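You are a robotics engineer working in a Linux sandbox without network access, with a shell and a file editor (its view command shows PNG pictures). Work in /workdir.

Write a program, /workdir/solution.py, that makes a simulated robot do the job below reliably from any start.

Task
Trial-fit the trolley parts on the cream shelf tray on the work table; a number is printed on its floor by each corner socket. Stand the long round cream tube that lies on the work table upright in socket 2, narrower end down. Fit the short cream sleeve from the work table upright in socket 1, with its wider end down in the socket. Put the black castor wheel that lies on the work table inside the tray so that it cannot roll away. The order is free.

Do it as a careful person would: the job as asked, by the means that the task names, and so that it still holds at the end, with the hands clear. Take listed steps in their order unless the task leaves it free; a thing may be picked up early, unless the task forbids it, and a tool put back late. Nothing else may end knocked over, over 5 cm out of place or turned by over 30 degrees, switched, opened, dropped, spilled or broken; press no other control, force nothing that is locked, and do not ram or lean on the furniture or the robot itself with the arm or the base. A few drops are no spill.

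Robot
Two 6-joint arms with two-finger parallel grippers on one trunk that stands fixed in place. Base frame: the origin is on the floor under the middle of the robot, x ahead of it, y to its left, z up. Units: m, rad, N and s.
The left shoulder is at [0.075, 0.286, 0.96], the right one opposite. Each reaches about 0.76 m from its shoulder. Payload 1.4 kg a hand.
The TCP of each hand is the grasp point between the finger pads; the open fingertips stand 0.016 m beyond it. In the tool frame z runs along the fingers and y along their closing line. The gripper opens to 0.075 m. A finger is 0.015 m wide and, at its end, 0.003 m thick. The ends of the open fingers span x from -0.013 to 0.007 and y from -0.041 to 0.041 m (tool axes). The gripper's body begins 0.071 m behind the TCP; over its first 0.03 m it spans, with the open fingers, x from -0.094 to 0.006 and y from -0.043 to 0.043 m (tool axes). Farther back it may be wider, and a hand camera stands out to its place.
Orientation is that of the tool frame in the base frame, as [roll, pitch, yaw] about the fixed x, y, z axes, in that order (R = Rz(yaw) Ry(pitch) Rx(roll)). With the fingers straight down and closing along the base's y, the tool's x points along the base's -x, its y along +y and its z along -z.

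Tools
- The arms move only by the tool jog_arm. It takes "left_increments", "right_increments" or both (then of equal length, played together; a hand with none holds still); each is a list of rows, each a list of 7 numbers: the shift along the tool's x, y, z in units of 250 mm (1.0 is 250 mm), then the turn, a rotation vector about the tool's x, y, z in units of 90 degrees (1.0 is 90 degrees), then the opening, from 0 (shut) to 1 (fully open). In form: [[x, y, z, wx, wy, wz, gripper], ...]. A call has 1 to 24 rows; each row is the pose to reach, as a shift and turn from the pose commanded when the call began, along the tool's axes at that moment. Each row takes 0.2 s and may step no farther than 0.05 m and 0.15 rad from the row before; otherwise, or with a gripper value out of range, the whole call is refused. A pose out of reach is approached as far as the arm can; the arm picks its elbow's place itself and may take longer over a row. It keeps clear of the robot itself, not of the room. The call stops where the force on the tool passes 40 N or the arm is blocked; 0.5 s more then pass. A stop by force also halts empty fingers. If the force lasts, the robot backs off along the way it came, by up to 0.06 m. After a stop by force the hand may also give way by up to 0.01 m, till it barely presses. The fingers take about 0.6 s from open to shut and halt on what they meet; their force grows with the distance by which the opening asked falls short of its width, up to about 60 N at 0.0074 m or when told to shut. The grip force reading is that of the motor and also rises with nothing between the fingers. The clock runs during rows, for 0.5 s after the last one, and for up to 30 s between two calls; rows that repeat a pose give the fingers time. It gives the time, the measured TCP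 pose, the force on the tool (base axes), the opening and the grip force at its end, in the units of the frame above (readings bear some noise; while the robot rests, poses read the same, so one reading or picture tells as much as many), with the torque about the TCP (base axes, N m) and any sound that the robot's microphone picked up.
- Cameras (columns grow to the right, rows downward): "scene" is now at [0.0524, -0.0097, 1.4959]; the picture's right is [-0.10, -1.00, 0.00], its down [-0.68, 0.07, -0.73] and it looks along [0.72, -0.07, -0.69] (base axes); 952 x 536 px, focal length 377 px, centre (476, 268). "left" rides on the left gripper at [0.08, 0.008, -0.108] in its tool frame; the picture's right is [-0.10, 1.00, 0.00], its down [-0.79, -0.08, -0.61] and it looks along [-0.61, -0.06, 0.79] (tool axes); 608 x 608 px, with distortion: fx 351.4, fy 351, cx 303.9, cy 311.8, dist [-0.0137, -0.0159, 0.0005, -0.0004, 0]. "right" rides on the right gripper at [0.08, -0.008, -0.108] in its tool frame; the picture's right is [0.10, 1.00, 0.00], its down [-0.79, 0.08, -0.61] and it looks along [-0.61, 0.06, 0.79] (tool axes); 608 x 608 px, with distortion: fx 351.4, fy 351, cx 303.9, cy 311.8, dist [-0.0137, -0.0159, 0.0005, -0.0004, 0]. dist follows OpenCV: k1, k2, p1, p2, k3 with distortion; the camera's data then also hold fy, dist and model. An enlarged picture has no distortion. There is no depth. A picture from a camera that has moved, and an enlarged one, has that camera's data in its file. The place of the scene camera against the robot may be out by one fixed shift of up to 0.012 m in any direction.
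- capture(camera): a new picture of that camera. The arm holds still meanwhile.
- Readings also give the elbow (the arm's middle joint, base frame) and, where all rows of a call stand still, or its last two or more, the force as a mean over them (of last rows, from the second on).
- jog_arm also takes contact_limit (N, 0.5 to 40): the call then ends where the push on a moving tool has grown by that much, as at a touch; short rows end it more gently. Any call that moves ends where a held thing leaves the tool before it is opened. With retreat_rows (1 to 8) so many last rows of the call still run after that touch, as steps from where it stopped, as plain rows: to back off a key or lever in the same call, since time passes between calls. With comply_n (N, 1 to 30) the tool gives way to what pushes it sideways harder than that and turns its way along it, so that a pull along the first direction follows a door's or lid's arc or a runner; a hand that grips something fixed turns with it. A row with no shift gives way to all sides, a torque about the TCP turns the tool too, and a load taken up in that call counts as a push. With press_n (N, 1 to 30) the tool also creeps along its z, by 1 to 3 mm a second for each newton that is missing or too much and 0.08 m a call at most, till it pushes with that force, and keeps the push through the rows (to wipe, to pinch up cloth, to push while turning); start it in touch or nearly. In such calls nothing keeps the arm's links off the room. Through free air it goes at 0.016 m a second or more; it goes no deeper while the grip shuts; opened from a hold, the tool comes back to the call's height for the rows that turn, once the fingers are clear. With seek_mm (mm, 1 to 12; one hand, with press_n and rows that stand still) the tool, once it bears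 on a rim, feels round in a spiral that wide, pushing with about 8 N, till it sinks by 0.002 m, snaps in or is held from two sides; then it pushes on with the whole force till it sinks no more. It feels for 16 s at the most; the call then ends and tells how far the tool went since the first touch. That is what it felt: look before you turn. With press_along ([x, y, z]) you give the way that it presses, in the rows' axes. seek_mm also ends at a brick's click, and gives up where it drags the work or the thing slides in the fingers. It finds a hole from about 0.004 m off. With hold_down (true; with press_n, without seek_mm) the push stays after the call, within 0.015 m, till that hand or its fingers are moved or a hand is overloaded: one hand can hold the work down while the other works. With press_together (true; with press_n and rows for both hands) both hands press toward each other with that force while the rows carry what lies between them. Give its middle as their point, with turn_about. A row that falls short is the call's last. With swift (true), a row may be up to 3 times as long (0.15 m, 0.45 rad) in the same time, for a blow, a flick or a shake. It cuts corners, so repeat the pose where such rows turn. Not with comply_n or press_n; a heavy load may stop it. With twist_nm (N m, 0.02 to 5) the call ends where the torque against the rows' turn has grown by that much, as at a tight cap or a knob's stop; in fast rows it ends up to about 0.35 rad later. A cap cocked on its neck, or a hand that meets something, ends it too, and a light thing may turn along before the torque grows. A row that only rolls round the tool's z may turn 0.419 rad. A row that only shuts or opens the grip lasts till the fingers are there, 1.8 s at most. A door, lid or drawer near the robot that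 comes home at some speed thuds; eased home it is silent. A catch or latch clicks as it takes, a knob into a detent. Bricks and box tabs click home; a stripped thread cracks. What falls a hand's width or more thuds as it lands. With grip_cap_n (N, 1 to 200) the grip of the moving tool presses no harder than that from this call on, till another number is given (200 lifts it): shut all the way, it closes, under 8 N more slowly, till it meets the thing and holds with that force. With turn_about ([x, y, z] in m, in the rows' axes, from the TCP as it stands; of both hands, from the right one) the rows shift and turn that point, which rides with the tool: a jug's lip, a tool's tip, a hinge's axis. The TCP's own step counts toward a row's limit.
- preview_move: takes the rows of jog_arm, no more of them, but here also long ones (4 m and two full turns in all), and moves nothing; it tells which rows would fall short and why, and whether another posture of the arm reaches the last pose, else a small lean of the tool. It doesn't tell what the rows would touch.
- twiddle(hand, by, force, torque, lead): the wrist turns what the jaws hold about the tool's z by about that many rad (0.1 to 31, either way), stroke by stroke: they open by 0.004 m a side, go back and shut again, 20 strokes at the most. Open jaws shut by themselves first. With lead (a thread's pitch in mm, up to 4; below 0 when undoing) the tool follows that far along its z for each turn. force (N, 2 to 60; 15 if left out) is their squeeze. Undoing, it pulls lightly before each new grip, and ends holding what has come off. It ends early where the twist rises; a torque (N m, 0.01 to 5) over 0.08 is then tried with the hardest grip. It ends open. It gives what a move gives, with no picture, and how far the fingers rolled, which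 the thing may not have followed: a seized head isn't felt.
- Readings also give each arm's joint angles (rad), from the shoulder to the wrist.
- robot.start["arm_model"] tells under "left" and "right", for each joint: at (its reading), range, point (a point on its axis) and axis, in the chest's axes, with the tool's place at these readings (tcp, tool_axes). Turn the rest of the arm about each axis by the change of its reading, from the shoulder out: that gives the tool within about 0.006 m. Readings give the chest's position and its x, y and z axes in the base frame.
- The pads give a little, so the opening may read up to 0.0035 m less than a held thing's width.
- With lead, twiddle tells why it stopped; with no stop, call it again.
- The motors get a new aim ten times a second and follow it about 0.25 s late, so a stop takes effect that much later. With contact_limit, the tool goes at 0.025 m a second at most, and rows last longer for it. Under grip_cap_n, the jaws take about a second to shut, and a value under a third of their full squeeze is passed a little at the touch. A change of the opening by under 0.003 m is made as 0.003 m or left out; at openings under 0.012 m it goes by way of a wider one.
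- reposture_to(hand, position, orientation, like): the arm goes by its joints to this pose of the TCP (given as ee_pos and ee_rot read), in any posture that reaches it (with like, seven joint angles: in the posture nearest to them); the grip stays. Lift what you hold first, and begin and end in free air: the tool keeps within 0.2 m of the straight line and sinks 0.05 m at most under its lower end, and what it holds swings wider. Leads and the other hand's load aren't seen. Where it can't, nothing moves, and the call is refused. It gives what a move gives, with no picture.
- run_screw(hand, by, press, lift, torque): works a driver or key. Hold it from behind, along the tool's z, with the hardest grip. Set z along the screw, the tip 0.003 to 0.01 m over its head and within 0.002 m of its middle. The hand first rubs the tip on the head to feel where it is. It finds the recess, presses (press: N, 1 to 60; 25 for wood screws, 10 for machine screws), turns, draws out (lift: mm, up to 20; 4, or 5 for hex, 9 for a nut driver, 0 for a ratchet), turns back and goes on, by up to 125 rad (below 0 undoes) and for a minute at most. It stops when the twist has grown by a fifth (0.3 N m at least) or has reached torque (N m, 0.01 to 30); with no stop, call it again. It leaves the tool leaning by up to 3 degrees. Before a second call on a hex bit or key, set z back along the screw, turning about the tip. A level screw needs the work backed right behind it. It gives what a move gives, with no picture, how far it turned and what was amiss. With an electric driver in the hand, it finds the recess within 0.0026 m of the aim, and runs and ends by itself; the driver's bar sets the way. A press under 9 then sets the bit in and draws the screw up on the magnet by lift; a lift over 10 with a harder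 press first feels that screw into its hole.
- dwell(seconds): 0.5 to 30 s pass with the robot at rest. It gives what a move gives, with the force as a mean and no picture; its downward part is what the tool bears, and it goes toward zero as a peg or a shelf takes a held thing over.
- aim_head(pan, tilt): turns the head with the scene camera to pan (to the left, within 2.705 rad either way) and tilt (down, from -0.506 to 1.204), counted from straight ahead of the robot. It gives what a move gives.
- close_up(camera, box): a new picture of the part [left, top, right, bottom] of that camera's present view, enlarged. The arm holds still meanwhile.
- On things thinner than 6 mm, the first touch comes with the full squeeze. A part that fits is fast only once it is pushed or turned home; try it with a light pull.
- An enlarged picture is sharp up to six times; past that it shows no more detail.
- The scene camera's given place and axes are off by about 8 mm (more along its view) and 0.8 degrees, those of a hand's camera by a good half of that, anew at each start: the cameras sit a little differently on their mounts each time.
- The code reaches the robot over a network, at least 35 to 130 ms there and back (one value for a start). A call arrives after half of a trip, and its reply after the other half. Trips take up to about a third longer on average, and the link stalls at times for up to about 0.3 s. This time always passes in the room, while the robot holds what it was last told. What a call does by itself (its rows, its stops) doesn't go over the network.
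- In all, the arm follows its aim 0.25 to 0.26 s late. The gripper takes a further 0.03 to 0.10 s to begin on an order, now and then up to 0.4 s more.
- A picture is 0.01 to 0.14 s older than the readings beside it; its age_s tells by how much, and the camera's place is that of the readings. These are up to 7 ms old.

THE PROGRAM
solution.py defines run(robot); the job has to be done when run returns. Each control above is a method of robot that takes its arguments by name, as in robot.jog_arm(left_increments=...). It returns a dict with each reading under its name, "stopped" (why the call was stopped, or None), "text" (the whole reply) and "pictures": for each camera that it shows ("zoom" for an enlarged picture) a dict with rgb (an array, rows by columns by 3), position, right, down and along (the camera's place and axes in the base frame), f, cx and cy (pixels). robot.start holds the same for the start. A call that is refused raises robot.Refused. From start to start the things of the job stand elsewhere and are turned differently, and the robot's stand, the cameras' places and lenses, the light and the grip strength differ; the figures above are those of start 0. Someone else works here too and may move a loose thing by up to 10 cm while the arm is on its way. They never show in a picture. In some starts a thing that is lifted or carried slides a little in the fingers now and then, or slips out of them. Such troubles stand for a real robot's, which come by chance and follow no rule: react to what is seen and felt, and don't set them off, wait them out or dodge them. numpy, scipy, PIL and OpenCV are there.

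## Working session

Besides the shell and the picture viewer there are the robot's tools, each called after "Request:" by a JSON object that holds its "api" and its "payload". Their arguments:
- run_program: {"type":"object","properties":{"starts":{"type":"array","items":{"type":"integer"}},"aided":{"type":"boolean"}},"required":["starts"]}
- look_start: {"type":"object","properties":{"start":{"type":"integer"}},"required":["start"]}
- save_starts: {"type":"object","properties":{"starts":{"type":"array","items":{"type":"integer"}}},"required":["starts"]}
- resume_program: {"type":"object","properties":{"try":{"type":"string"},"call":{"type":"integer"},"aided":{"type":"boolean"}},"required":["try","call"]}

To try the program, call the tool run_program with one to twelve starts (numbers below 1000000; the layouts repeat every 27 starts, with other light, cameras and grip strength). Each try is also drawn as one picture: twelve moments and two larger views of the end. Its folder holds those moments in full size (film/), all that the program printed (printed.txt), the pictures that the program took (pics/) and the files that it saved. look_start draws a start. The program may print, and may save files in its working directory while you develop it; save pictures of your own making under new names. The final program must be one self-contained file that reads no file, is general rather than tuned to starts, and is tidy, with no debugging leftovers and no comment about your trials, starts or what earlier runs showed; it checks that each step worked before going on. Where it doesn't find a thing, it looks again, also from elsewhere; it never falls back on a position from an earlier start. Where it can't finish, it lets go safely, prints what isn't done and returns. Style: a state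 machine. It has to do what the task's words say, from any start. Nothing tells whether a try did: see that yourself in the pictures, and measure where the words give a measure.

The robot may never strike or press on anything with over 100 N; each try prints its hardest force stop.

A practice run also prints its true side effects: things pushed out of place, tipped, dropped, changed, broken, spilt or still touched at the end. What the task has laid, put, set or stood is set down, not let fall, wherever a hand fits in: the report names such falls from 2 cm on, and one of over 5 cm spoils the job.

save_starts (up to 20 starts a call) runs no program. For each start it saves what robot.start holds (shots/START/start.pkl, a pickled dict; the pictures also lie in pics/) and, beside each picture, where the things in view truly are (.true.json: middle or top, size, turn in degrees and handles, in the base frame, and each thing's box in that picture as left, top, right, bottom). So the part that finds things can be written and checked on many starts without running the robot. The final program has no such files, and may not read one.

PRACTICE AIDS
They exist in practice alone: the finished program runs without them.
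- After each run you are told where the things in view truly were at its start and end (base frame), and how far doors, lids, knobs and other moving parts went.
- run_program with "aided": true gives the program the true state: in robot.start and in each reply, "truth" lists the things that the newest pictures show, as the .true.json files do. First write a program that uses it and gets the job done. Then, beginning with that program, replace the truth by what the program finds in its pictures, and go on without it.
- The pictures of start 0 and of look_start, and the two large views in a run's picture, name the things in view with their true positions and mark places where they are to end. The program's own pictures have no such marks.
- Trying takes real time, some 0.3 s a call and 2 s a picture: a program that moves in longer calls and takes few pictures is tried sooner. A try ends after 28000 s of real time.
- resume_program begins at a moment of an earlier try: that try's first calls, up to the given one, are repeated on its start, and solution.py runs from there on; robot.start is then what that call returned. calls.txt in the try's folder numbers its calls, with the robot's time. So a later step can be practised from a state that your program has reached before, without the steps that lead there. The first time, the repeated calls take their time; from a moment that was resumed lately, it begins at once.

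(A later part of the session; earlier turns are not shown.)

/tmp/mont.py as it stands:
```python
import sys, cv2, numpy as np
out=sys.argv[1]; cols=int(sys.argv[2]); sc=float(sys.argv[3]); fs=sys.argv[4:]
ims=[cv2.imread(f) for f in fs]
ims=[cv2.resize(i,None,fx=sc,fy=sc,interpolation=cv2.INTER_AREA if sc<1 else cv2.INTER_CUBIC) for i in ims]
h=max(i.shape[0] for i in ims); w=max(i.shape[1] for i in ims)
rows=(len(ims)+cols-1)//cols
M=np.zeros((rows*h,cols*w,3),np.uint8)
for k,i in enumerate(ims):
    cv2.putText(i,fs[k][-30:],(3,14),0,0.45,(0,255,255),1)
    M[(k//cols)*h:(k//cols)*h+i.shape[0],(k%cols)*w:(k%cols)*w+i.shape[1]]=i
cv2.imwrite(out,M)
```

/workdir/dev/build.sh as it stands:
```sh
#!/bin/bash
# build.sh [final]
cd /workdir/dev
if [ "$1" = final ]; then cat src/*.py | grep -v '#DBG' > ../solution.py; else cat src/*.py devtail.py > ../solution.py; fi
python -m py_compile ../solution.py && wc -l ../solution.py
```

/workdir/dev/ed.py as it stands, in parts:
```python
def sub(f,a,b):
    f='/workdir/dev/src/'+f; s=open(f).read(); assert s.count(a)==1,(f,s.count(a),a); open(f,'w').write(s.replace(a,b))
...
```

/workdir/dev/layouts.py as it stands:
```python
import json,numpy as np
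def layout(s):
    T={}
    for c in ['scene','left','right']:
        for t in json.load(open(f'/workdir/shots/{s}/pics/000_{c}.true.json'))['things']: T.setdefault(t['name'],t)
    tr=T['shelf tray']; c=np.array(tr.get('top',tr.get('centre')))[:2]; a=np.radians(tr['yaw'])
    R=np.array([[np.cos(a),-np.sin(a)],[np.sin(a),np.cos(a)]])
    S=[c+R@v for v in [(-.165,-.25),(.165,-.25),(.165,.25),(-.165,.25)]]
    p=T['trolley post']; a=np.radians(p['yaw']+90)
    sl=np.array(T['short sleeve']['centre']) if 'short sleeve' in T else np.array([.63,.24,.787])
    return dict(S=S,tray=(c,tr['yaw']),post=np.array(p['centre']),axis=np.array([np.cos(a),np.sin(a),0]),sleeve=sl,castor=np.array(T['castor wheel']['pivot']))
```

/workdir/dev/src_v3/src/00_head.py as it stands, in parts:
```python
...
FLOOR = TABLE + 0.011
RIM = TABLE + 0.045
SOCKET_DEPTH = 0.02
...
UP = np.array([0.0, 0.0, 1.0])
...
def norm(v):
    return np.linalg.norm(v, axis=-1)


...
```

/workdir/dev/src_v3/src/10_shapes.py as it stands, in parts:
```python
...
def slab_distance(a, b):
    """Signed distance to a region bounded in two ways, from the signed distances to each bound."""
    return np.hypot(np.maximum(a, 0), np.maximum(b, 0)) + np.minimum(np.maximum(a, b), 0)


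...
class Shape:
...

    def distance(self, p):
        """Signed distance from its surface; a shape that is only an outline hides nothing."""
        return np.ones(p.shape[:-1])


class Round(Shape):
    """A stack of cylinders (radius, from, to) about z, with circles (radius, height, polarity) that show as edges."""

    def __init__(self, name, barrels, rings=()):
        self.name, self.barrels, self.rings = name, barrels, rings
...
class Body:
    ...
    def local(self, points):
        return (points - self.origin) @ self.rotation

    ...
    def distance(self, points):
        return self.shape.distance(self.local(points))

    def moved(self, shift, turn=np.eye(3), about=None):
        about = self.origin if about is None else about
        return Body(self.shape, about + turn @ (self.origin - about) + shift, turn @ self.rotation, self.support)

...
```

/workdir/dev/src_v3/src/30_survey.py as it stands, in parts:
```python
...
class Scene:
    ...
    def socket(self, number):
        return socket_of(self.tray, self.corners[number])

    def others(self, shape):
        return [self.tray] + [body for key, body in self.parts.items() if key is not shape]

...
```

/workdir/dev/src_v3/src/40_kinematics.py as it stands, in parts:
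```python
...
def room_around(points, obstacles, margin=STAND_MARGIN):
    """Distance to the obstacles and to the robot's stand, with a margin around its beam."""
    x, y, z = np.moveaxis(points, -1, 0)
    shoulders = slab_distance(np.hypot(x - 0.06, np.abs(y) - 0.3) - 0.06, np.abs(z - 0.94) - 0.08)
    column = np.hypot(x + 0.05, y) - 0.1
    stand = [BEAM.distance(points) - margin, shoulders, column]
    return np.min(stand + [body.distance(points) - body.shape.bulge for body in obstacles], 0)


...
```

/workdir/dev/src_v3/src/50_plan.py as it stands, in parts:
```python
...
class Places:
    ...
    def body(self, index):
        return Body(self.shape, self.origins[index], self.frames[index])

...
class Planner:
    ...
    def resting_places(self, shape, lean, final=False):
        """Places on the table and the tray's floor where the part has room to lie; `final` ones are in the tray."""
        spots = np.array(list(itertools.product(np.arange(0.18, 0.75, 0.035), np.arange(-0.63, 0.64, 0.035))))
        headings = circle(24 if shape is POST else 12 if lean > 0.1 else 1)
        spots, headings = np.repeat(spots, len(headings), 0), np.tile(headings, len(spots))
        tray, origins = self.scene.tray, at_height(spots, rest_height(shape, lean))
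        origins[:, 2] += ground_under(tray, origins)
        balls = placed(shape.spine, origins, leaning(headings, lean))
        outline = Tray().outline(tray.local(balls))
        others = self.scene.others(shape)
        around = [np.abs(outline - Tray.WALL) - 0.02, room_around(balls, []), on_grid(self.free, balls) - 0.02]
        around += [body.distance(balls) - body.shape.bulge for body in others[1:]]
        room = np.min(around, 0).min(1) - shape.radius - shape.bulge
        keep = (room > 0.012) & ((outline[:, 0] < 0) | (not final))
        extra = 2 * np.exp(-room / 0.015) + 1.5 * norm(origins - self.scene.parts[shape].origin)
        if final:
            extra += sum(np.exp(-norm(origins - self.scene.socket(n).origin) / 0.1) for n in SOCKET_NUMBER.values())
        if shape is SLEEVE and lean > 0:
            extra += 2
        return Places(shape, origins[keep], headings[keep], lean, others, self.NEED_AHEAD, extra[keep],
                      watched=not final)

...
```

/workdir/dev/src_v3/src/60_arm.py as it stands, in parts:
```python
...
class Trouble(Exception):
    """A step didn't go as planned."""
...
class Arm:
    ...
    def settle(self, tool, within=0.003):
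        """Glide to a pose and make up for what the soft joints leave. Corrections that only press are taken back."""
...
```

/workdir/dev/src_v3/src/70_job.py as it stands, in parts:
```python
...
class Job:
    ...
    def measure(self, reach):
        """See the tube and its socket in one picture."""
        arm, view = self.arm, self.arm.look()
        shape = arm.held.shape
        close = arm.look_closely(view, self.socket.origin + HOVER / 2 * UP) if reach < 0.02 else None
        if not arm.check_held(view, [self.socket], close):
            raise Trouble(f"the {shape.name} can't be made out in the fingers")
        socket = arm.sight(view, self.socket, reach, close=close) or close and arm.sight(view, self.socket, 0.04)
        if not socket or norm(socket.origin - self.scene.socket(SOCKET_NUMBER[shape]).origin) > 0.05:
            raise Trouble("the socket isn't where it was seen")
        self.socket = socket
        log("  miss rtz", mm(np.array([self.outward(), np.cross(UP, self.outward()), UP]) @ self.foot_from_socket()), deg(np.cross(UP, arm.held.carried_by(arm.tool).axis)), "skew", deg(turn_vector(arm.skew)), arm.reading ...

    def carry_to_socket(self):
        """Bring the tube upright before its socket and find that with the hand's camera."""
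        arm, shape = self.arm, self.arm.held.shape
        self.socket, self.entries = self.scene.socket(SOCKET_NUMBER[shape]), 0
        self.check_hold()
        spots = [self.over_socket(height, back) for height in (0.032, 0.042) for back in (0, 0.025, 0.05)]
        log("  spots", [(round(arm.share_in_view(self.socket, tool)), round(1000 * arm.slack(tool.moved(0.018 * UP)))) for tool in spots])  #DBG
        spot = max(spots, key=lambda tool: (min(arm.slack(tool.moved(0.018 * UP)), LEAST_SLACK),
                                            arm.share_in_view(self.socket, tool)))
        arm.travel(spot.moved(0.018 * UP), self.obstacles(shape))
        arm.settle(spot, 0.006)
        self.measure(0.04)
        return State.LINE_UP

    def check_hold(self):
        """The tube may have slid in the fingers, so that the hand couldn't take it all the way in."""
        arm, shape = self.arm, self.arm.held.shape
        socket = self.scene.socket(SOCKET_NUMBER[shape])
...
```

```bash
cd /workdir; sed -n '460,660p' runs/041_start2005/log.txt | cut -c1-200 | grep -v "cand \|sockets" | head -150; ls runs/041_start2005/snap | awk -F_ '$1>=365 && $1<=445' | tr '\n' ' '
```

```text
[353] == SURVEY
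[354].    jog 24 [-94.1, 157.7, 67.9] miss [2.0, -2.4, -0.3] [2.2, 0.6, -1.1]
[355].    jog 24 [-175.2, 49.2, 71.6] miss [2.1, -0.5, -4.3] [0.4, 0.6, -1.8]
[356].    jog 9 [-57.7, -14.6, 23.3] miss [1.1, -0.7, -4.9] [1.7, -0.3, -3.0]
[365] tray [480.1, 4.6, 805.0] -96.8 0.79 {3: 0, 4: 1, 1: 2, 2: 3} from home [-69.4, -2.2, 0.0] -8.6 true [0.484, 0.003, 0.771]
[365]    castor wheel [351.2, -15.0, 794.4] q 0.75 lean 0.6 head 20.1 err [-1.8, 1.0, 2.4] None DONE 
[365]    short sleeve [708.8, -189.1, 811.0] q 0.65 lean 0.5 head -11.8 err [-1.2, 2.9, 0.0] 0 DONE [-0.1, -0.0, -21.0]
[365]    trolley post [349.0, 450.1, 776.4] q 0.83 lean 90.1 head 76.2 err [-7.0, 1.1, -1.6] 90  [-439.4, 146.3, -28.3]
[365] == CHOOSE
[365] move long tube PICK left [0.06 0.   1.22 0.   1.  ] [748.0, 138.7, 785.0] [59.1, -75.3, -59.0] True
[365] == PICK
[366].    jog 24 [210.0, -13.1, -84.7] miss [-1.6, 3.8, 7.8] [-1.1, -1.7, 0.0]
[367].    jog 21 [113.7, -146.0, -73.6] miss [0.8, 6.3, 6.1] [-1.5, -0.7, 1.0]
[368]   sight Round (0.91, [-5.8, 3.3, -0.9], [-0.5, 0.7, 1.4])
[368]   off 0.08 [-3.1, 0.4, 7.7] [-2.1, 0.8, -1.9]
[369].    jog 6 [-3.9, -14.4, -50.5] miss [1.2, -0.6, 0.2] [-0.7, 0.5, 2.2]
[370]   sight Round (0.94, [-0.2, 1.7, 1.4], [-0.0, -0.3, 0.1])
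[370]   off 0.035 [-0.3, 2.9, 1.1] [0.3, 0.0, -0.2]
[371].    jog 5 [-5.7, -11.1, -34.0] miss [0.3, -0.1, 0.8] [0.1, 0.0, 1.2]
[372]   sight Round (0.92, [0.2, 0.5, -0.0], [0.0, -0.1, -0.1])
[372]   off 0.0 [-0.1, 0.9, 0.7] [0.4, -0.0, 0.3]
[373].    jog 1 [0.0, 0.0, 0.0] miss [-0.2, -0.1, -0.2] [-1.2, 0.8, 1.9]
[374].    jog 8 [0.0, 0.0, 80.0] miss [-3.9, -2.5, -7.7] [0.6, 0.8, -2.9]
[375]   held (0.88, [58.2, -0.2, 27.3], [0.1, 0.8, -0.4]) 0.0338
[375] == CARRY_TO_SOCKET
[375]   hold [49.7, 19.0] [-5.5, 2.8, 44.0]
[375]   spots [(87, 46), (120, 69), (130, 91), (44, 44), (94, 67), (124, 90)]
[376].    jog 24 [237.2, -94.2, 70.5] miss [-6.0, 1.2, -7.9] [-3.1, 0.6, -2.2]
[377].    jog 24 [143.0, -90.7, -3.0] miss [-2.1, 2.2, 7.0] [-5.4, 1.6, 0.2]
[378].    jog 4 [2.1, -2.2, -25.0] miss [1.8, 0.2, 0.8] [-6.6, 0.5, 1.7]
[379]   held (0.85, [61.4, 0.2, 28.8], [-0.1, -0.6, 0.2]) 0.0338
[379]   sight Tray (0.53, [-32.6, 38.5, -4.9], [0.9, 5.1, -2.3])
[379] TROUBLE the socket isn't where it was seen
[379] == RECOVER
[380].    jog 6 [0.0, 0.0, 50.0] miss [-1.3, -0.9, -16.9] [-0.9, -0.3, -3.2]
[380] == SET_DOWN
[381].    jog 24 [-168.5, 152.6, -81.0] miss [5.2, -4.9, 3.3] [5.6, 1.5, -2.3]
[382].    jog 24 [-210.8, 29.3, 6.4] miss [7.9, -3.3, 2.5] [3.1, 0.7, -0.4]
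[383].    jog 1 [0.0, 0.0, 0.0] miss [7.9, -3.3, 2.5] [3.1, 1.1, -1.9]
[384]   held (0.88, [64.9, 0.4, 26.2], [-0.1, 3.1, 0.3]) 0.0338
[385].    jog 14 [-8.1, 5.5, -67.3] miss [1.1, 1.8, 5.2] [-0.3, -0.7, 1.3]
[385]   above [1.1, 1.8, 20.2] [-0.3, -0.7, 1.3]
[386].    jog 4 [0.0, 0.0, -8.0] miss [1.4, 2.8, 0.9] [-0.3, -0.5, 3.0]
[386].    lower [27.2, 7.1, 0.9]
[387].    jog 4 [0.0, 0.0, -8.0] miss [0.2, 1.2, 0.1] [0.0, -0.2, 3.3]
[387].    lower [27.2, 15.0, 1.0]
[388].    jog 4 [0.0, 0.0, -8.0] miss [0.1, -0.1, 2.7] [-1.4, -0.1, 6.6]
[388].    lower [27.2, 20.3, 3.7]
[389].    jog 4 [0.0, 0.0, -6.9] miss [0.6, 0.1, 6.2] [-2.5, -1.4, 11.6]
[389].    lower [27.2, 21.0, 9.9]
[390].    jog 4 [0.0, 0.0, -6.2] miss [0.3, -0.5, 5.2] [-4.0, -0.3, 15.7]
[390].    lower [27.2, 22.0, 15.1]
[391].    jog 3 [0.0, 0.0, 15.1] miss [-0.8, -0.6, -13.3] [-0.1, 1.4, 4.1]
[391]   down [2.9, 4.7, 0.0] [-0.1, 1.4, 4.1]
[391] == RELEASE
[392]   release long tube ([0.328, 0.446, 0.777], 90)
[393].    jog 1 [0.0, 0.0, 0.0] miss [-2.4, -1.4, -1.3] [-1.1, 1.3, 3.4]
[394]   released ([0.327, 0.446, 0.778], 90)
[395].    jog 8 [-1.7, 22.9, 76.6] miss [-1.5, -5.3, -6.8] [1.5, -0.8, -1.1]
[395] == SURVEY
[396].    jog 24 [-128.0, 157.7, 86.0] miss [1.2, -0.3, 0.2] [1.5, 0.0, -2.9]
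[397].    jog 23 [-184.0, 5.4, 85.0] miss [1.9, 0.8, 0.5] [0.6, 0.6, -2.4]
[406] tray [480.1, 4.6, 805.0] -96.8 0.79 {3: 0, 4: 1, 1: 2, 2: 3} from home [-69.4, -2.2, 0.0] -8.6 true [0.484, 0.003, 0.771]
[406]    castor wheel [351.4, -15.1, 793.3] q 0.72 lean 0.6 head 21.0 err [-1.6, 0.9, 1.3] None DONE 
[406]    short sleeve [708.7, -189.0, 811.1] q 0.66 lean 0.5 head -9.6 err [-1.3, 3.0, 0.1] 0 DONE [-0.2, 0.0, -20.9]
[406]    trolley post [319.7, 446.7, 775.8] q 0.81 lean 90.0 head 92.5 err [-7.3, 0.7, -2.2] 90  [-421.0, 138.2, -29.3]
[406] == CHOOSE
[406] move long tube PICK left [0.06 0.   1.22 0.   1.  ] [748.0, 138.7, 785.0] [71.1, -68.1, -71.1] True
[406] == PICK
[407].    jog 24 [201.6, -15.3, -88.6] miss [-5.4, 2.2, 4.7] [-1.5, -0.5, 1.1]
[408].    jog 23 [114.1, -151.0, -75.0] miss [-4.4, 4.5, 1.5] [-0.7, 1.0, 2.2]
[409]   sight Round (0.91, [-16.3, 3.9, 3.1], [-0.8, -4.5, 2.4])
[409]   off 0.08 [-3.7, -4.1, 1.6] [3.1, 0.1, -2.4]
[410].    jog 5 [4.5, -12.3, -45.2] miss [1.4, -3.6, 0.2] [-0.8, 0.6, 2.0]
[411]   sight Round (0.92, [0.6, 0.3, -0.5], [0.0, 0.2, -0.1])
[411]   off 0.035 [-3.2, 1.7, -1.4] [0.7, 0.1, -0.1]
[412].    jog 4 [-1.3, -8.6, -32.7] miss [-0.3, 1.1, 0.1] [-1.0, 1.0, 1.2]
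[413]   sight Round (0.91, [0.2, 1.1, 0.6], [0.0, -0.3, -0.1])
[413]   off 0.0 [1.3, 1.0, 0.7] [0.4, 0.4, -0.0]
[414].    jog 1 [0.0, 0.0, 0.0] miss [0.0, -0.7, -0.5] [-0.4, -0.2, 2.3]
[415].    jog 8 [0.0, 0.0, 80.0] miss [-3.1, -2.3, -7.2] [-0.5, 0.9, -4.2]
[416]   held (0.91, [58.8, 0.1, 26.9], [0.1, 1.1, -0.2]) 0.0341
[416] == CARRY_TO_SOCKET
[416]   hold [48.8, 18.5] [-5.3, 2.6, 44.4]
[416]   spots [(82, 45), (118, 67), (129, 90), (38, 43), (88, 66), (122, 89)]
[417] TEXT stopped in row 10 (left hand): the held thing left the tool; the commanded pose is now the measured one
[417].    jog 24 [205.4, -29.2, -7.1] miss [-126.0, 32.8, 3.3] [-0.3, -0.1, -0.3]
[417] TROUBLE the long tube left the fingers
[417] == RECOVER
[418].    jog 1 [0.0, 0.0, 0.0] miss [0.0, 0.4, 0.2] [1.1, 1.2, 0.2]
[419].    jog 10 [-11.2, 9.6, 97.8] miss [-1.2, -1.8, -6.0] [0.1, 0.2, -2.2]
[419] == SURVEY
[420].    jog 24 [-201.5, 189.6, 44.5] miss [4.2, 2.7, 1.4] [-1.3, -1.8, -1.5]
[421].    jog 18 [-179.9, -14.0, 34.2] miss [2.0, 5.3, -2.7] [1.3, 3.1, 2.2]
[430] tray [480.1, 4.6, 805.0] -96.8 0.79 {3: 0, 4: 1, 1: 2, 2: 3} from home [-69.4, -2.2, 0.0] -8.6 true [0.484, 0.003, 0.771]
[430]    castor wheel [351.8, -15.1, 792.5] q 0.7 lean 0.6 head 23.9 err [-1.2, 0.9, 0.5] None DONE 
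[430]    short sleeve [708.8, -189.0, 811.0] q 0.66 lean 0.5 head -13.9 err [-1.2, 3.0, 0.0] 0 DONE [-0.1, 0.0, -21.0]
[430]    trolley post [469.6, 428.9, 778.2] q 0.81 lean 90.3 head 76.4 err [-8.4, 0.9, 0.2] 90  [-318.4, 125.0, -25.8]
[430] == CHOOSE
[430] move long tube PICK left [0.06 0.   1.22 0.   1.  ] [748.0, 138.6, 785.0] [59.4, -75.5, -59.0] True
[430] == PICK
[431].    jog 24 [213.9, 33.6, -54.2] miss [-5.5, -3.6, 2.2] [-3.0, -4.9, -2.0]
[432].    jog 24 [197.6, -148.0, -79.0] miss [-3.7, 0.5, 2.9] [1.5, 1.7, 0.5]
[433].    jog 8 [32.3, -71.7, -27.4] miss [-3.2, 0.1, 2.3] [-5.2, -2.1, 1.2]
[434]   sight Round (0.93, [-13.6, -1.1, 9.4], [-0.8, -4.9, 2.2])
[434]   off 0.08 [-5.8, -7.8, 6.6] [4.1, -1.1, -2.3]
[435].    jog 3 [8.2, 1.0, -8.4] miss [0.2, -1.6, 1.1] [-3.2, -0.1, 0.9]
[436]   sight Round (0.93, [0.2, -0.8, -1.3], [0.1, -0.0, -0.1])
[436]   off 0.08 [-1.5, -0.0, -0.9] [0.7, -0.1, -0.3]
[437].    jog 5 [-3.3, -13.6, -41.9] miss [3.2, 1.8, 2.1] [-0.9, 0.8, 0.3]
[438]   sight Round (0.93, [-0.2, 1.7, 0.5], [-0.0, 0.1, 0.0])
[438]   off 0.035 [1.3, 4.4, 3.3] [-0.0, 0.5, 0.4]
[439].    jog 5 [-7.7, -13.1, -35.5] miss [-0.3, 1.1, -0.1] [0.6, 0.7, 1.4]
[440]   sight Round (0.92, [-0.0, 1.9, 0.1], [0.0, -0.1, -0.0])
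[440]   off 0.0 [1.0, 1.4, 0.2] [-0.0, 0.2, -0.1]
[441].    jog 1 [0.0, 0.0, 0.0] miss [0.0, -1.1, -0.7] [1.1, 0.3, 2.0]
[442] TEXT stopped in row 6 (left hand): the held thing left the tool; the commanded pose is now the measured one
[442].    jog 8 [0.0, 0.0, 80.0] miss [-5.7, -1.0, -34.6] [-0.1, -0.8, 0.2]
[442] TROUBLE the long tube left the fingers
[442] == RECOVER
[443].    jog 1 [0.0, 0.0, 0.0] miss [0.0, 0.0, 0.0] [-0.5, 0.1, -1.0]
[444].    jog 8 [2.5, 6.4, 74.0] miss [-0.8, -3.5, -7.0] [0.4, -0.7, -1.8]
[444] == SURVEY
[445].    jog 24 [-157.3, 203.9, 71.9] miss [2.6, 2.7, 3.5] [3.9, 4.0, 1.8]
[446].    jog 24 [-225.5, 25.6, 49.7] miss [1.3, 4.7, 0.8] [1.2, 2.7, -0.1]
[447].    jog 8 [-56.1, -25.2, 10.4] miss [-0.4, 5.3, 0.2] [0.3, 2.8, 1.9]
[456] tray [480.1, 4.6, 805.0] -96.8 0.79 {3: 0, 4: 1, 1: 2, 2: 3} from home [-69.4, -2.2, 0.0] -8.6 true [0.484, 0.003, 0.771]
[456]    castor wheel [351.9, -15.1, 791.9] q 0.74 lean 0.6 head 20.1 err [-1.1, 0.9, -0.1] None DONE 
[456]    short sleeve [708.7, -189.0, 811.1] q 0.66 lean 0.5 head -11.4 err [-1.3, 3.0, 0.1] 0 DONE [-0.2, 0.0, -20.9]
[456]    trolley post [418.1, 435.9, 777.9] q 0.81 lean 90.3 head 78.7 err [-7.9, 0.9, -0.1] 90  [-363.2, 130.6, -26.2]
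[456] == CHOOSE
[456] move long tube PICK left [0.06 0.   1.22 0.   1.  ] [748.0, 138.6, 785.0] [61.1, -74.5, -60.8] True
[456] == PICK
[457].    jog 24 [229.1, 9.4, -73.9] miss [-4.5, -3.8, -0.2] [-3.2, -6.1, -1.6]
[458].    jog 24 [168.6, -189.2, -89.6] miss [-3.4, -0.7, 0.2] [-5.4, -1.6, 0.0]
[459].    jog 1 [0.0, 0.0, 0.0] miss [-3.3, -0.7, 0.3] [-4.4, -1.1, -0.6]
[460]   sight Round (0.91, [-14.8, 0.7, 7.6], [-0.8, -4.9, 2.2])
[460]   off 0.08 [-6.9, -5.9, 2.7] [4.5, -1.0, -2.2]
[461].    jog 6 [3.6, -11.2, -47.6] miss [4.5, -0.5, 3.3] [-0.3, 0.4, 1.9]
[462]   sight Round (0.91, [-0.1, 0.6, -0.1], [-0.0, 0.1, 0.0])
[462]   off 0.035 [-1.0, 5.2, 3.2] [0.2, 0.7, 0.0]
[463].    jog 5 [-7.5, -11.0, -36.2] miss [-2.4, -0.4, -1.2] [-3.0, -0.6, 1.9]
[464]   sight Round (0.9, [0.3, 2.2, -0.2], [0.0, -0.2, -0.1])
[464]   off 0.0 [0.0, 0.1, -1.8] [0.1, -0.3, 0.0]
[465].    jog 1 [0.0, 0.0, 0.0] miss [0.2, -0.1, 0.0] [0.4, 0.9, 2.7]
[466].    jog 8 [0.0, 0.0, 80.0] miss [-4.1, -2.1, -10.5] [0.1, 0.3, -3.1]
[467]   held (0.9, [59.0, 0.2, 23.3], [0.0, 0.5, -0.0]) 0.0341
[467] == CARRY_TO_SOCKET
[467]   hold [45.7, 17.1] [-2.0, 0.8, 43.4]
[467]   spots [(80, 42), (118, 65), (130, 87), (35, 40), (87, 63), (122, 86)]
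368_7.jpg 370_8.jpg 372_9.jpg 375_0.jpg 379_1.jpg 379_2.jpg 384_3.jpg 409_4.jpg 411_5.jpg 413_6.jpg 416_7.jpg 434_8.jpg 436_9.jpg 438_0.jpg 440_1.jpg 
```

```bash
cd /workdir; sed -n '628,670p' runs/041_start2005/log.txt | cut -c1-200 | grep -v "cand \|sockets" | head -40; f=$(ls runs/041_start2005/snap | awk -F_ '$1>=468 && $1<=473' | tail -1); python /tmp/mont.py /tmp/m1.png 2 1 runs/041_start2005/snap/379_2.jpg runs/041_start2005/snap/$f
```

```text
[471]   miss rtz [-49.0, 24.3, 11.1] [-2.5, -2.6, 0.0] skew [1.0, 1.9, -3.2] [-0.3, 1.4, 1.1]
[471] == LINE_UP
[472].    jog 18 [46.2, -38.8, 7.1] miss [-1.9, -0.6, 1.1] [1.5, 0.6, 1.5]
[474]   held (0.87, [58.7, 0.2, 23.7], [0.0, -0.4, -0.1]) 0.0341
[474]   sight Tray (0.89, [0.3, 0.0, 3.3], [0.1, -2.7, -0.1])
[474]   miss rtz [-4.8, -1.0, 20.9] [1.7, 5.1, -0.0] skew [1.0, 4.7, -3.1] [1.5, 0.6, 1.5]
[475].    jog 15 [1.0, 1.2, -11.8] miss [0.4, -1.4, 0.1] [0.2, 1.1, 1.0]
[477]   held (0.84, [58.6, 0.2, 23.7], [0.0, 0.2, -0.0]) 0.0341
[477]   sight Tray (0.84, [0.5, -0.5, -1.3], [0.1, 0.1, -0.2])
[477]   miss rtz [0.1, -0.9, 9.0] [1.2, 3.1, -0.0] skew [1.0, 4.7, -3.0] [0.2, 1.1, 1.0]
[478].    jog 16 [-1.6, 1.8, -0.0] miss [0.9, 0.2, 0.2] [1.4, 0.0, 1.7]
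[480]   held (0.86, [58.7, 0.2, 23.7], [0.0, 0.2, -0.0]) 0.0341
[480]   sight Tray (0.82, [0.0, 2.0, -0.3], [0.0, 0.1, -0.0])
[480]   miss rtz [-1.4, -1.3, 9.1] [1.1, 3.3, -0.0] skew [1.0, 4.6, -3.0] [1.4, 0.0, 1.7]
[481].    jog 16 [-0.3, 1.7, -0.1] miss [-0.8, -1.4, 0.4] [-4.0, 0.0, 1.1]
[483]   held (0.85, [58.6, 0.2, 23.8], [0.1, -0.1, -0.1]) 0.0341
[483]   sight Tray (0.84, [0.4, 0.2, -0.0], [0.0, 0.1, -0.0])
[483]   miss rtz [-2.4, -2.0, 9.8] [0.7, 3.3, -0.0] skew [1.0, 4.6, -3.0] [-4.0, 0.0, 1.1]
[484].    jog 16 [0.8, 1.7, -0.8] miss [-1.1, -0.5, -2.3] [-2.7, 0.7, 0.9]
[486]   held (0.9, [58.7, 0.2, 23.6], [0.0, 0.4, -0.1]) 0.0341
[486]   sight Tray (0.83, [-0.2, 0.7, -0.2], [0.0, -0.0, -0.1])
[486]   miss rtz [-3.0, -1.8, 6.3] [0.9, 3.8, -0.0] skew [1.0, 4.7, -3.0] [-2.7, 0.7, 0.9]
[487].    jog 16 [0.9, 1.5, 2.8] miss [0.9, -0.6, 0.0] [-0.1, 0.2, 0.9]
[489]   held (0.82, [58.8, 0.3, 23.7], [-0.0, 0.5, 0.0]) 0.0341
[489]   sight Tray (0.82, [0.0, 0.4, 0.0], [0.0, 0.1, -0.0])
[489]   miss rtz [-0.8, -1.0, 9.0] [0.6, 3.2, -0.0] skew [1.0, 4.7, -3.0] [-0.1, 0.2, 0.9]
[489]   hold [43.4, 17.7] [-1.6, 0.5, 43.3]
[489] == ENTER
[490].    jog 21 [-0.8, 1.1, -27.0] miss [1.3, 0.1, 2.7] [-3.1, 0.0, 1.6]
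[490]   entered rtz [-0.3, 0.3, -15.3] (15.0, 3, [0.753, 0.135, 0.785]) [-3.1, 0.0, 1.6]
[491].    jog 3 [-3.0, 0.3, -2.7] miss [3.3, -1.7, 3.2] [6.1, -1.3, 0.6]
[491]   upright rtz [5.0, -0.9, -14.8] (15.0, 1, [0.758, 0.132, 0.785]) [6.1, -1.3, 0.6]
[491] == PUSH_HOME
[493]   depth (0.72, [0.4, -0.3, 15.6]) by readings [-4.0, -0.5, 15.1] true (15.0, 1, [0.758, 0.132, 0.785])
[494].    jog 24 [0.0, 0.0, -4.0] miss [-3.6, 0.9, -1.3] [-11.2, 2.3, 1.0]
[494]   pushed 22 [-3.6, 0.9, -5.3] [-0.2, 0.7, 0.5] [-11.2, 2.3, 1.0]
[496]   depth (0.41, [0.0, -0.0, 20.9]) by readings [0.1, 1.0, 20.4] true (20.0, 0, [0.754, 0.134, 0.785])
[496] == RELEASE
[497]   release long tube ([0.754, 0.134, 0.955], 0)
[498].    jog 1 [0.0, 0.0, 0.0] miss [0.8, 0.2, 0.5] [-8.3, 1.0, 1.6]
```

View /tmp/m1.png

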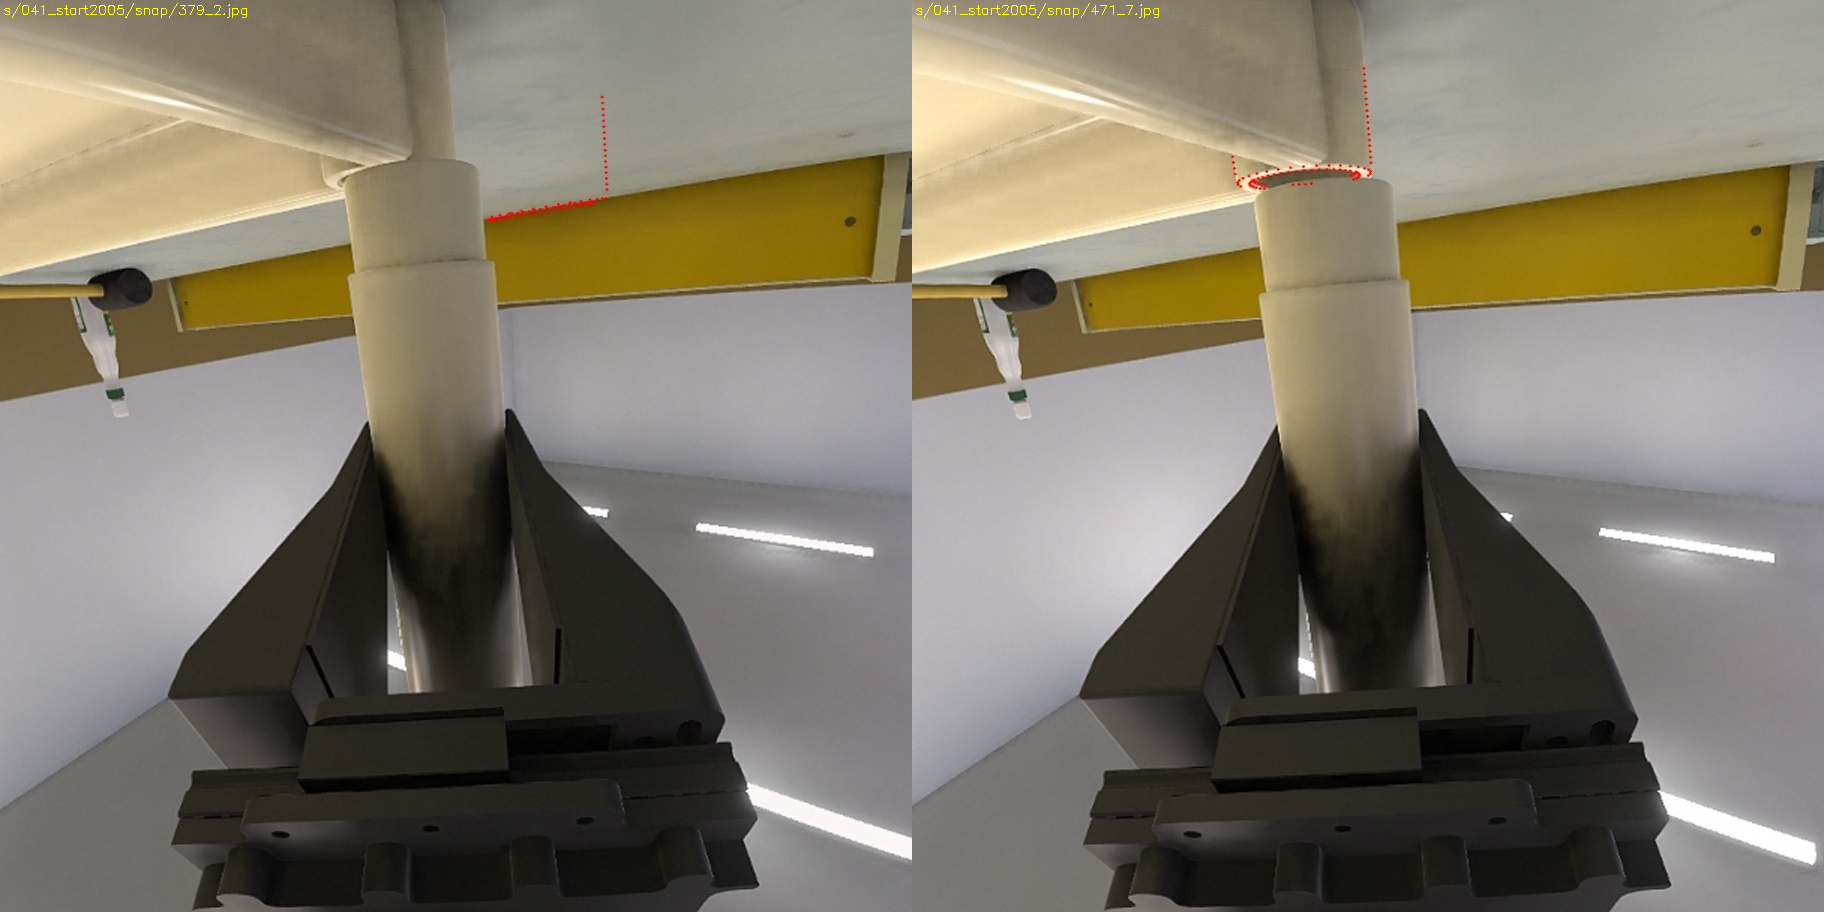

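```bash
cd /workdir/dev; python - <<'E'
from ed import sub
sub('10_shapes.py','''        return np.ones(p.shape[:-1])

''','''        return np.ones(p.shape[:-1])

    def clearance(self, p):
        """Signed distance from the space that the hand and its load have to stay out of."""
        return self.distance(p) - self.bulge

''')
sub('10_shapes.py','''    def distance(self, p):
        r = norm((np.abs(p + self.about) - self.CORNERS[2])[..., :2])
        z, outline = p[..., 2], self.outline(p)
        wall = np.hypot(outline - self.WALL, np.maximum(z + self.WALL + 0.001, 0)) - self.WALL
        boss = slab_distance(r - self.BOSS + 0.001, z + 0.001) - 0.001
        solid = np.minimum(np.minimum(wall, boss), slab_distance(outline, z - FLOOR + RIM))
        bore = np.maximum(r - self.BORE - np.maximum(z + self.CHAMFER, 0), -SOCKET_DEPTH - z)
        return np.maximum(solid, -bore)
''','''    def from_socket(self, p):
        """Level distance from the axis of the nearest socket."""
        return norm((np.abs(p + self.about) - self.CORNERS[2])[..., :2])

    def clearance(self, p):
        z, outline = p[..., 2], self.outline(p)
        wall = np.hypot(outline - self.WALL, np.maximum(z + self.WALL + 0.001, 0)) - self.WALL
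        boss = slab_distance(self.from_socket(p) - self.BOSS + 0.001, z + 0.001) - 0.001
        return np.minimum(np.minimum(wall, boss), slab_distance(outline, z - FLOOR + RIM))

    def distance(self, p):
        z = p[..., 2]
        bore = np.maximum(self.from_socket(p) - self.BORE - np.maximum(z + self.CHAMFER, 0), -SOCKET_DEPTH - z)
        return np.maximum(self.clearance(p), -bore)
''')
sub('10_shapes.py','''        return self.shape.distance(self.local(points))
''','''        return self.shape.distance(self.local(points))

    def clearance(self, points):
        return self.shape.clearance(self.local(points))
''')
sub('40_kinematics.py','[body.distance(points) - body.shape.bulge for body in obstacles]','[body.clearance(points) for body in obstacles]')
sub('50_plan.py','[body.distance(balls) - body.shape.bulge for body in others[1:]]','[body.clearance(balls) for body in others[1:]]')
sub('70_job.py','''        shape = arm.held.shape
        close = arm.look_closely''','''        shape, skew = arm.held.shape, arm.skew
        close = arm.look_closely''')
sub('70_job.py','''            raise Trouble("the socket isn't where it was seen")''','''            arm.skew = skew
            raise Trouble("the socket isn't where it was seen")''')
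sub('70_job.py','''        arm.settle(spot, 0.006)
        self.measure(0.04)
''','''        arm.settle(spot, 0.006)
        try:
            self.measure(0.04)
        except Trouble:  # the tube's foot may be hiding the socket
            arm.settle(spot.moved(0.012 * UP), 0.004)
            self.measure(0.04)
''')
E
./build.sh; sed -n 1,40p t4.py; tail -5 /tmp/a3.txt; tail -3 /tmp/b3.txt
```

```text
2049 ../solution.py
from dbg import *
from layouts import layout
def scene_of(s):
    L=layout(s); tray=Body(Tray(),np.append(L['tray'][0],RIM),Rz(np.radians(L['tray'][1])))
    h=np.arctan2(L['axis'][1],L['axis'][0]); sl=L['sleeve'] if s not in (0,23) else {0:[.63,.24],23:[.697,.377]}[s]
    parts={POST:Body(POST,L['post']-.17*L['axis'],leaning(h,np.pi/2)),SLEEVE:Body(SLEEVE,np.array([*sl[:2],TABLE]),np.eye(3)),CASTOR:Body(CASTOR,L['castor'],leaning(h+1.17,0.52))}
    # table edge: 0.15 in front of the castor
    n=np.array([np.cos(h+.593),np.sin(h+.593)])
    bare=((GRID-L['castor'][:2])@n>-0.15)&(GRID[...,0]>0.17)
    return Scene(tray,{1:0,2:1,3:2,4:3},parts,bare)
if __name__=='__main__':
  for s in map(int,sys.argv[1:]):
    sc=scene_of(s); home=sc.tray; out=[]; t0=time.time()
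    for shape in (CASTOR,SLEEVE,POST):
        P=Planner(sc)
        if shape is not CASTOR and not P.in_reach(shape):
            m=P.slide_into_reach([SLEEVE,POST][shape is POST:])
            if m is None: out.append('NOSHIFT'); continue
            out.append(f'TRAY{(m.target.origin-m.part.origin)[:2].round(2)}{np.degrees(m.part.turn_to(m.target)[2]):.0f}{"LR"[m.arm]}{m.hold_at_part.carried_by(m.part).origin[:2].round(2)}')
            sc=sc.with_tray_at(m.target)
        for n in range(4):
            m=Planner(sc).next_move(shape)
            if m is None: out.append(shape.name[:2]+' NONE'); break
            G=GRASPS[shape][m.grasp]; a=m.hold_at_part.carried_by(m.part); b=m.hold_at_target.carried_by(m.target); L=LINKAGES[m.arm]
            ob=sc.others(shape); r1=route(L,L.perch(1.8),a.moved(-APPROACH*a.axis),.07,ob+[m.part]); r2=route(L,a.moved(LIFT*UP),b.moved(.05*UP if m.fits else LIFT*UP),.035,ob,m.part.inside(a)); r3=route(L,b.moved(-APPROACH*b.axis),L.perch(1.8),.06,ob+[m.target])
            out.append(f'{shape.name[:2]}:{"LR"[m.arm]}{G[0]*1000:.0f}/{np.degrees(G[2]):.0f}'+('' if m.fits else f'>{m.target.origin[:2].round(2)}{np.degrees(m.target.heading):.0f}{"T" if m.target.origin[2]-rest_height(shape,m.target.lean)>.765 else ""}')+'('+','.join(str(len(r)) if r else 'XXX' for r in (r1,r2,r3))+')')
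            sc.parts[shape]=m.target
            if m.fits or (shape is CASTOR and sc.rides(m.target)): break
    if norm(home.origin-sc.tray.origin)>.03:
        m=Planner(sc).slide_to(home); out.append('BACK'+(f'{"LR"[m.arm]}{m.hold_at_part.carried_by(m.part).origin[:2].round(2)}' if m else 'XXX'))
    print(s,' '.join(out).replace('0.','.'),f'{time.time()-t0:.0f}s',flush=True)
9 ca:R0/30>[ .6 -.1]0T(46,54,65) TRAY[. .]17L[.54 .3 ] sh:L47/54(72,53,57) lo:R64/70(51,47,80) 6s
10 ca:R0/15>[ .5  -.17]0T(47,44,55) TRAY[-.06  .  ]0R[ .41 -.01] sh:L47/45(69,56,63) lo:R64/70(49,71,82) BACKR[ .35 -.01] 4s
11 ca:R0/45>[.56 .04]0T(48,48,68) sh:L47/35(47,28,48) lo:R150/120>[ .39 -.28]-90(56,24,60) lo:R64/66(48,62,80) 6s
12 ca:R0/30>[.53 .04]0T(51,54,70) sh:L47/35(67,62,61) lo:R64/70(56,43,70) 5s
13 ca:R0/15>[ .43 -.03]0T(50,43,62) TRAY[-.1  -.03]0R[ .46 -.14] sh:L47/35>[.46 .07]0T(49,21,58) sh:R47/54(80,40,62) lo:R150/120>[.25 .04]15T(61,43,74) lo:L64/70(68,38,67) BACKR[ .36 -.17] 8s
24 ca:R0/45>[.43 .21]0T(66,37,78) TRAY[-.04 -.06]26L[.35 .13] sh:L47/35>[.29 .63]0(35,35,35) sh:L47/54(44,68,59) lo:L80/132>[.32 .21]45T(86,52,74) lo:L64/70(52,52,56) BACKL[.34 .08] 8s
25 ca:R0/30>[.53 .04]0T(50,42,70) sh:L47/45(52,37,61) lo:R150/120>[ .46 -.24]-90(63,23,63) lo:R64/66(58,68,73) 4s
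26 ca:R0/15>[.36 .07]0T(51,40,69) TRAY[-.06 -.03]9R[ .38 -.05] sh:L47/35>[.46 .11]0T(68,51,58) sh:R47/54(73,30,64) lo:R150/120>[.25 .14]-15T(64,52,91) lo:L64/70(62,43,65) BACKR[ .35 -.1 ] 9s
```

```bash
cd /workdir/dev; (python t4.py $(seq 0 13) > /tmp/a4.txt &  python t4.py $(seq 14 26) > /tmp/b4.txt; wait); cat /tmp/a3.txt /tmp/b3.txt | sed 's/ [0-9]*s$//' > /tmp/o3; cat /tmp/a4.txt /tmp/b4.txt | sed 's/ [0-9]*s$//' > /tmp/o4; diff /tmp/o3 /tmp/o4; grep -c "XXX\|NONE\|NOSHIFT" /tmp/o4; wc -l /tmp/o4
```

```text
1,2c1,2
< 0 ca:R0/30>[ .56 -.1 ]0T(56,29,61) sh:L47/45(57,29,60) lo:R150/120>[ .46 -.31]-90(66,33,59) lo:R64/66(58,79,80)
< 1 ca:R0/30>[.5 . ]0T(50,35,64) sh:L47/35(60,32,60) lo:R150/105>[ .39 -.21]-75(63,25,56) lo:R64/66(54,61,71)
---
> 0 ca:R0/30>[ .56 -.1 ]0T(56,29,61) sh:L47/45(57,26,60) lo:R150/120>[ .46 -.31]-90(66,33,59) lo:R64/66(58,75,80)
> 1 ca:R0/30>[.5 . ]0T(50,35,64) sh:L47/35(60,23,60) lo:R150/105>[ .39 -.21]-75(63,25,56) lo:R64/66(54,56,71)
4,9c4,9
< 3 ca:R0/30>[ .56 -.07]0T(45,46,63) sh:L47/35(62,37,54) lo:R150/105>[ .36 -.31]-90(48,25,49) lo:R64/66(45,61,77)
< 4 ca:R0/45>[.6 . ]0T(50,48,66) sh:L47/35(57,35,55) lo:R150/105>[ .39 -.24]-90(60,30,55) lo:R64/66(51,48,72)
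< 5 ca:R0/30>[.5  .07]0T(50,41,70) sh:L47/35(49,24,51) lo:R150/120>[ .46 -.24]-90(63,23,63) lo:R64/66(58,69,75)
< 6 ca:R0/45>[.6 . ]0T(50,44,72) sh:L47/45(55,35,58) lo:R150/120>[ .5  -.24]-90(69,29,67) lo:R64/66(63,63,71)
< 7 ca:R0/15>[ .43 -.03]0T(47,50,62) TRAY[-.1  . ]0L[.45 .18] sh:L47/35>[.5  .07]0T(54,23,58) sh:R47/54(71,30,62) lo:R150/120>[.25 .11]0T(48,60,85) lo:L64/70(64,39,67) BACKL[.35 .18]
< 8 ca:R0/45>[ .6  -.03]0T(47,72,74) sh:R47/45(76,46,59) TRAY[-.08  .  ]0L[.51 .11] lo:R64/70(51,41,69) BACKL[.43 .11]
---
> 3 ca:R0/30>[ .56 -.07]0T(45,46,63) sh:L47/35(62,36,54) lo:R150/105>[ .36 -.31]-90(48,25,49) lo:R64/66(45,61,77)
> 4 ca:R0/45>[.6 . ]0T(50,48,66) sh:L47/35(57,30,55) lo:R150/105>[ .39 -.24]-90(60,30,55) lo:R64/66(51,48,72)
> 5 ca:R0/30>[.5  .07]0T(50,41,70) sh:L47/35(49,19,51) lo:R150/120>[ .46 -.24]-90(63,23,63) lo:R64/66(58,63,75)
> 6 ca:R0/45>[.6 . ]0T(50,44,72) sh:L47/45(55,34,58) lo:R150/120>[ .5  -.24]-90(69,29,67) lo:R64/66(63,58,71)
> 7 ca:R0/15>[ .43 -.03]0T(47,50,62) TRAY[-.1  . ]0L[.45 .18] sh:L47/35>[.5  .07]0T(54,23,58) sh:R47/54(71,27,62) lo:R150/120>[.25 .11]0T(48,60,85) lo:L64/70(64,35,67) BACKL[.35 .18]
> 8 ca:R0/45>[ .6  -.03]0T(47,72,74) sh:R47/45(76,45,59) TRAY[-.08  .  ]0L[.51 .11] lo:R64/70(51,41,69) BACKL[.43 .11]
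13,17c13,17
< 12 ca:R0/30>[.53 .04]0T(51,54,70) sh:L47/35(67,62,61) lo:R64/70(56,43,70)
< 13 ca:R0/15>[ .43 -.03]0T(50,43,62) TRAY[-.1  -.03]0R[ .46 -.14] sh:L47/35>[.46 .07]0T(49,21,58) sh:R47/54(80,40,62) lo:R150/120>[.25 .04]15T(61,43,74) lo:L64/70(68,38,67) BACKR[ .36 -.17]
< 14 ca:R0/15>[ .39 -.1 ]0(60,30,56) ca:L0/30>[.6  .14]0T(72,26,62) sh:L47/45(50,24,52) lo:R150/120>[ .46 -.17]-75(66,18,68) lo:R64/66(65,62,73)
< 15 ca:R0/30>[.5  .07]0T(51,38,70) sh:L47/35(52,18,47) lo:R150/120>[ .46 -.17]-75(66,18,68) lo:R64/66(65,68,76)
< 16 ca:R0/30>[.39 .14]0T(55,41,72) TRAY[-.07 -.06]0L[.41 .03] sh:L47/35>[.5  .18]0T(45,18,54) sh:R47/54(73,18,66) lo:L150/120>[.29 .25]-30T(81,57,58) lo:L64/70(58,41,71) BACKL[ .34 -.03]
---
> 12 ca:R0/30>[.53 .04]0T(51,54,70) sh:L47/35(67,61,61) lo:R64/70(56,43,70)
> 13 ca:R0/15>[ .43 -.03]0T(50,43,62) TRAY[-.1  -.03]0R[ .46 -.14] sh:L47/35>[.46 .07]0T(49,21,58) sh:R47/54(80,37,62) lo:R150/120>[.25 .04]15T(61,43,74) lo:L64/70(68,38,67) BACKR[ .36 -.17]
> 14 ca:R0/15>[ .39 -.1 ]0(60,30,56) ca:L0/30>[.6  .14]0T(72,26,62) sh:L47/45(50,19,52) lo:R150/120>[ .46 -.17]-75(66,18,68) lo:R64/66(65,62,73)
> 15 ca:R0/30>[.5  .07]0T(51,38,70) sh:L47/35(52,13,47) lo:R150/120>[ .46 -.17]-75(66,18,68) lo:R64/66(65,62,76)
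> 16 ca:R0/30>[.39 .14]0T(55,41,72) TRAY[-.07 -.06]0L[.41 .03] sh:L47/35>[.5  .18]0T(45,18,54) sh:R47/54(73,17,66) lo:L150/120>[.29 .25]-30T(81,57,58) lo:L64/70(58,37,71) BACKL[ .34 -.03]
20,21c20,21
< 19 ca:R0/15>[.39 .  ]0T(50,43,62) TRAY[-.07  .  ]0R[ .43 -.13] sh:L47/35>[.5  .11]0T(50,19,57) sh:R47/54(71,27,63) lo:R150/120>[.25 .14]-15T(61,62,91) lo:L64/70(62,43,66) BACKR[ .36 -.13]
< 20 ca:R0/30>[.53 .  ]0T(50,38,66) sh:L47/35(48,25,60) lo:R150/120>[ .46 -.24]-90(63,23,63) lo:R64/66(58,65,70)
---
> 19 ca:R0/15>[.39 .  ]0T(50,43,62) TRAY[-.07  .  ]0R[ .43 -.13] sh:L47/35>[.5  .11]0T(50,19,57) sh:R47/54(71,26,63) lo:R150/120>[.25 .14]-15T(61,62,91) lo:L64/70(62,39,66) BACKR[ .36 -.13]
> 20 ca:R0/30>[.53 .  ]0T(50,38,66) sh:L47/35(48,17,60) lo:R150/120>[ .46 -.24]-90(63,23,63) lo:R64/66(58,60,70)
23,27c23,27
< 22 ca:R0/30>[ .53 -.03]0T(50,34,62) sh:L47/35(50,31,55) lo:R150/120>[ .46 -.24]-90(63,23,63) lo:R64/66(58,65,71)
< 23 ca:R0/30>[.53 .  ]0T(56,32,66) sh:L47/45(58,56,67) lo:R150/120>[ .5  -.24]-90(69,29,67) lo:R64/66(63,70,70)
< 24 ca:R0/45>[.43 .21]0T(66,37,78) TRAY[-.04 -.06]26L[.35 .13] sh:L47/35>[.29 .63]0(35,35,35) sh:L47/54(44,68,59) lo:L80/132>[.32 .21]45T(86,52,74) lo:L64/70(52,52,56) BACKL[.34 .08]
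< 25 ca:R0/30>[.53 .04]0T(50,42,70) sh:L47/45(52,37,61) lo:R150/120>[ .46 -.24]-90(63,23,63) lo:R64/66(58,68,73)
< 26 ca:R0/15>[.36 .07]0T(51,40,69) TRAY[-.06 -.03]9R[ .38 -.05] sh:L47/35>[.46 .11]0T(68,51,58) sh:R47/54(73,30,64) lo:R150/120>[.25 .14]-15T(64,52,91) lo:L64/70(62,43,65) BACKR[ .35 -.1 ]
---
> 22 ca:R0/30>[ .53 -.03]0T(50,34,62) sh:L47/35(50,28,55) lo:R150/120>[ .46 -.24]-90(63,23,63) lo:R64/66(58,59,71)
> 23 ca:R0/30>[.53 .  ]0T(56,32,66) sh:L47/45(58,56,67) lo:R150/120>[ .5  -.24]-90(69,29,67) lo:R64/66(63,64,70)
> 24 ca:R0/45>[.43 .21]0T(66,37,78) TRAY[-.04 -.06]26L[.35 .13] sh:L47/35>[.29 .63]0(35,35,35) sh:L47/54(44,67,59) lo:L80/132>[.32 .21]45T(86,52,74) lo:L64/70(52,52,56) BACKL[.34 .08]
> 25 ca:R0/30>[.53 .04]0T(50,42,70) sh:L47/45(52,37,61) lo:R150/120>[ .46 -.24]-90(63,23,63) lo:R64/66(58,62,73)
> 26 ca:R0/15>[.36 .07]0T(51,40,69) TRAY[-.06 -.03]9R[ .38 -.05] sh:L47/35>[.46 .11]0T(68,51,58) sh:R47/54(73,29,64) lo:R150/120>[.25 .14]-15T(64,52,91) lo:L64/70(62,39,65) BACKR[ .35 -.1 ]
0
27 /tmp/o4
```

```bash
cd /workdir; dev/build.sh final; awk 'length>120' solution.py; grep -n "DBG\|log(\|snap(\|truth\|true_\|open(\|_dump\|report(" solution.py; python - <<'E'
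import ast,re
src=open('/workdir/solution.py').read()
t=ast.parse(src)
names=set()
for n in ast.walk(t):
    if isinstance(n,(ast.FunctionDef,ast.ClassDef)): names.add(n.name)
    if isinstance(n,ast.Name) and isinstance(n.ctx,ast.Store): names.add(n.id)
    if isinstance(n,ast.Attribute) and isinstance(n.ctx,ast.Store): names.add(n.attr)
    if isinstance(n,ast.alias): names.add(n.name)
print([x for x in sorted(names) if len(re.findall(r'\b'+re.escape(x)+r'\b',src))<2])
# unused locals
for f in ast.walk(t):
    if isinstance(f,ast.FunctionDef):
        st={n.id for n in ast.walk(f) if isinstance(n,ast.Name) and isinstance(n.ctx,ast.Store)}
        ld={n.id for n in ast.walk(f) if isinstance(n,ast.Name) and isinstance(n.ctx,ast.Load)}
        args={a.arg for a in f.args.args}-{'self'}
        u=(st|args)-ld-{'_'}
        if u: print(f.name,u)
E
cp solution.py dev/final_v3.py; rm -rf dev/src_v3; cp -r dev/src dev/src_v3; sed -n '/finding things in pictures\|^# ---/p' solution.py
```

```text
1961 ../solution.py
649:        logs = np.log((colours + 6) / (usual + 6))
['carry_to_socket', 'choose', 'enter', 'finish', 'line_up', 'numpy', 'push_home', 'recover', 'release', 'set_down', 'slide_tray']
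edges {'eye'}
edges {'eye'}
# ---------------------------------------------------------------- shapes of the things
# ---------------------------------------------------------------- pictures and edge fitting
# ---------------------------------------------------------------- the survey with the head camera
# ---------------------------------------------------------------- the arms' geometry
# ---------------------------------------------------------------- planning
# ---------------------------------------------------------------- moving and looking with one arm
# ---------------------------------------------------------------- the job
```

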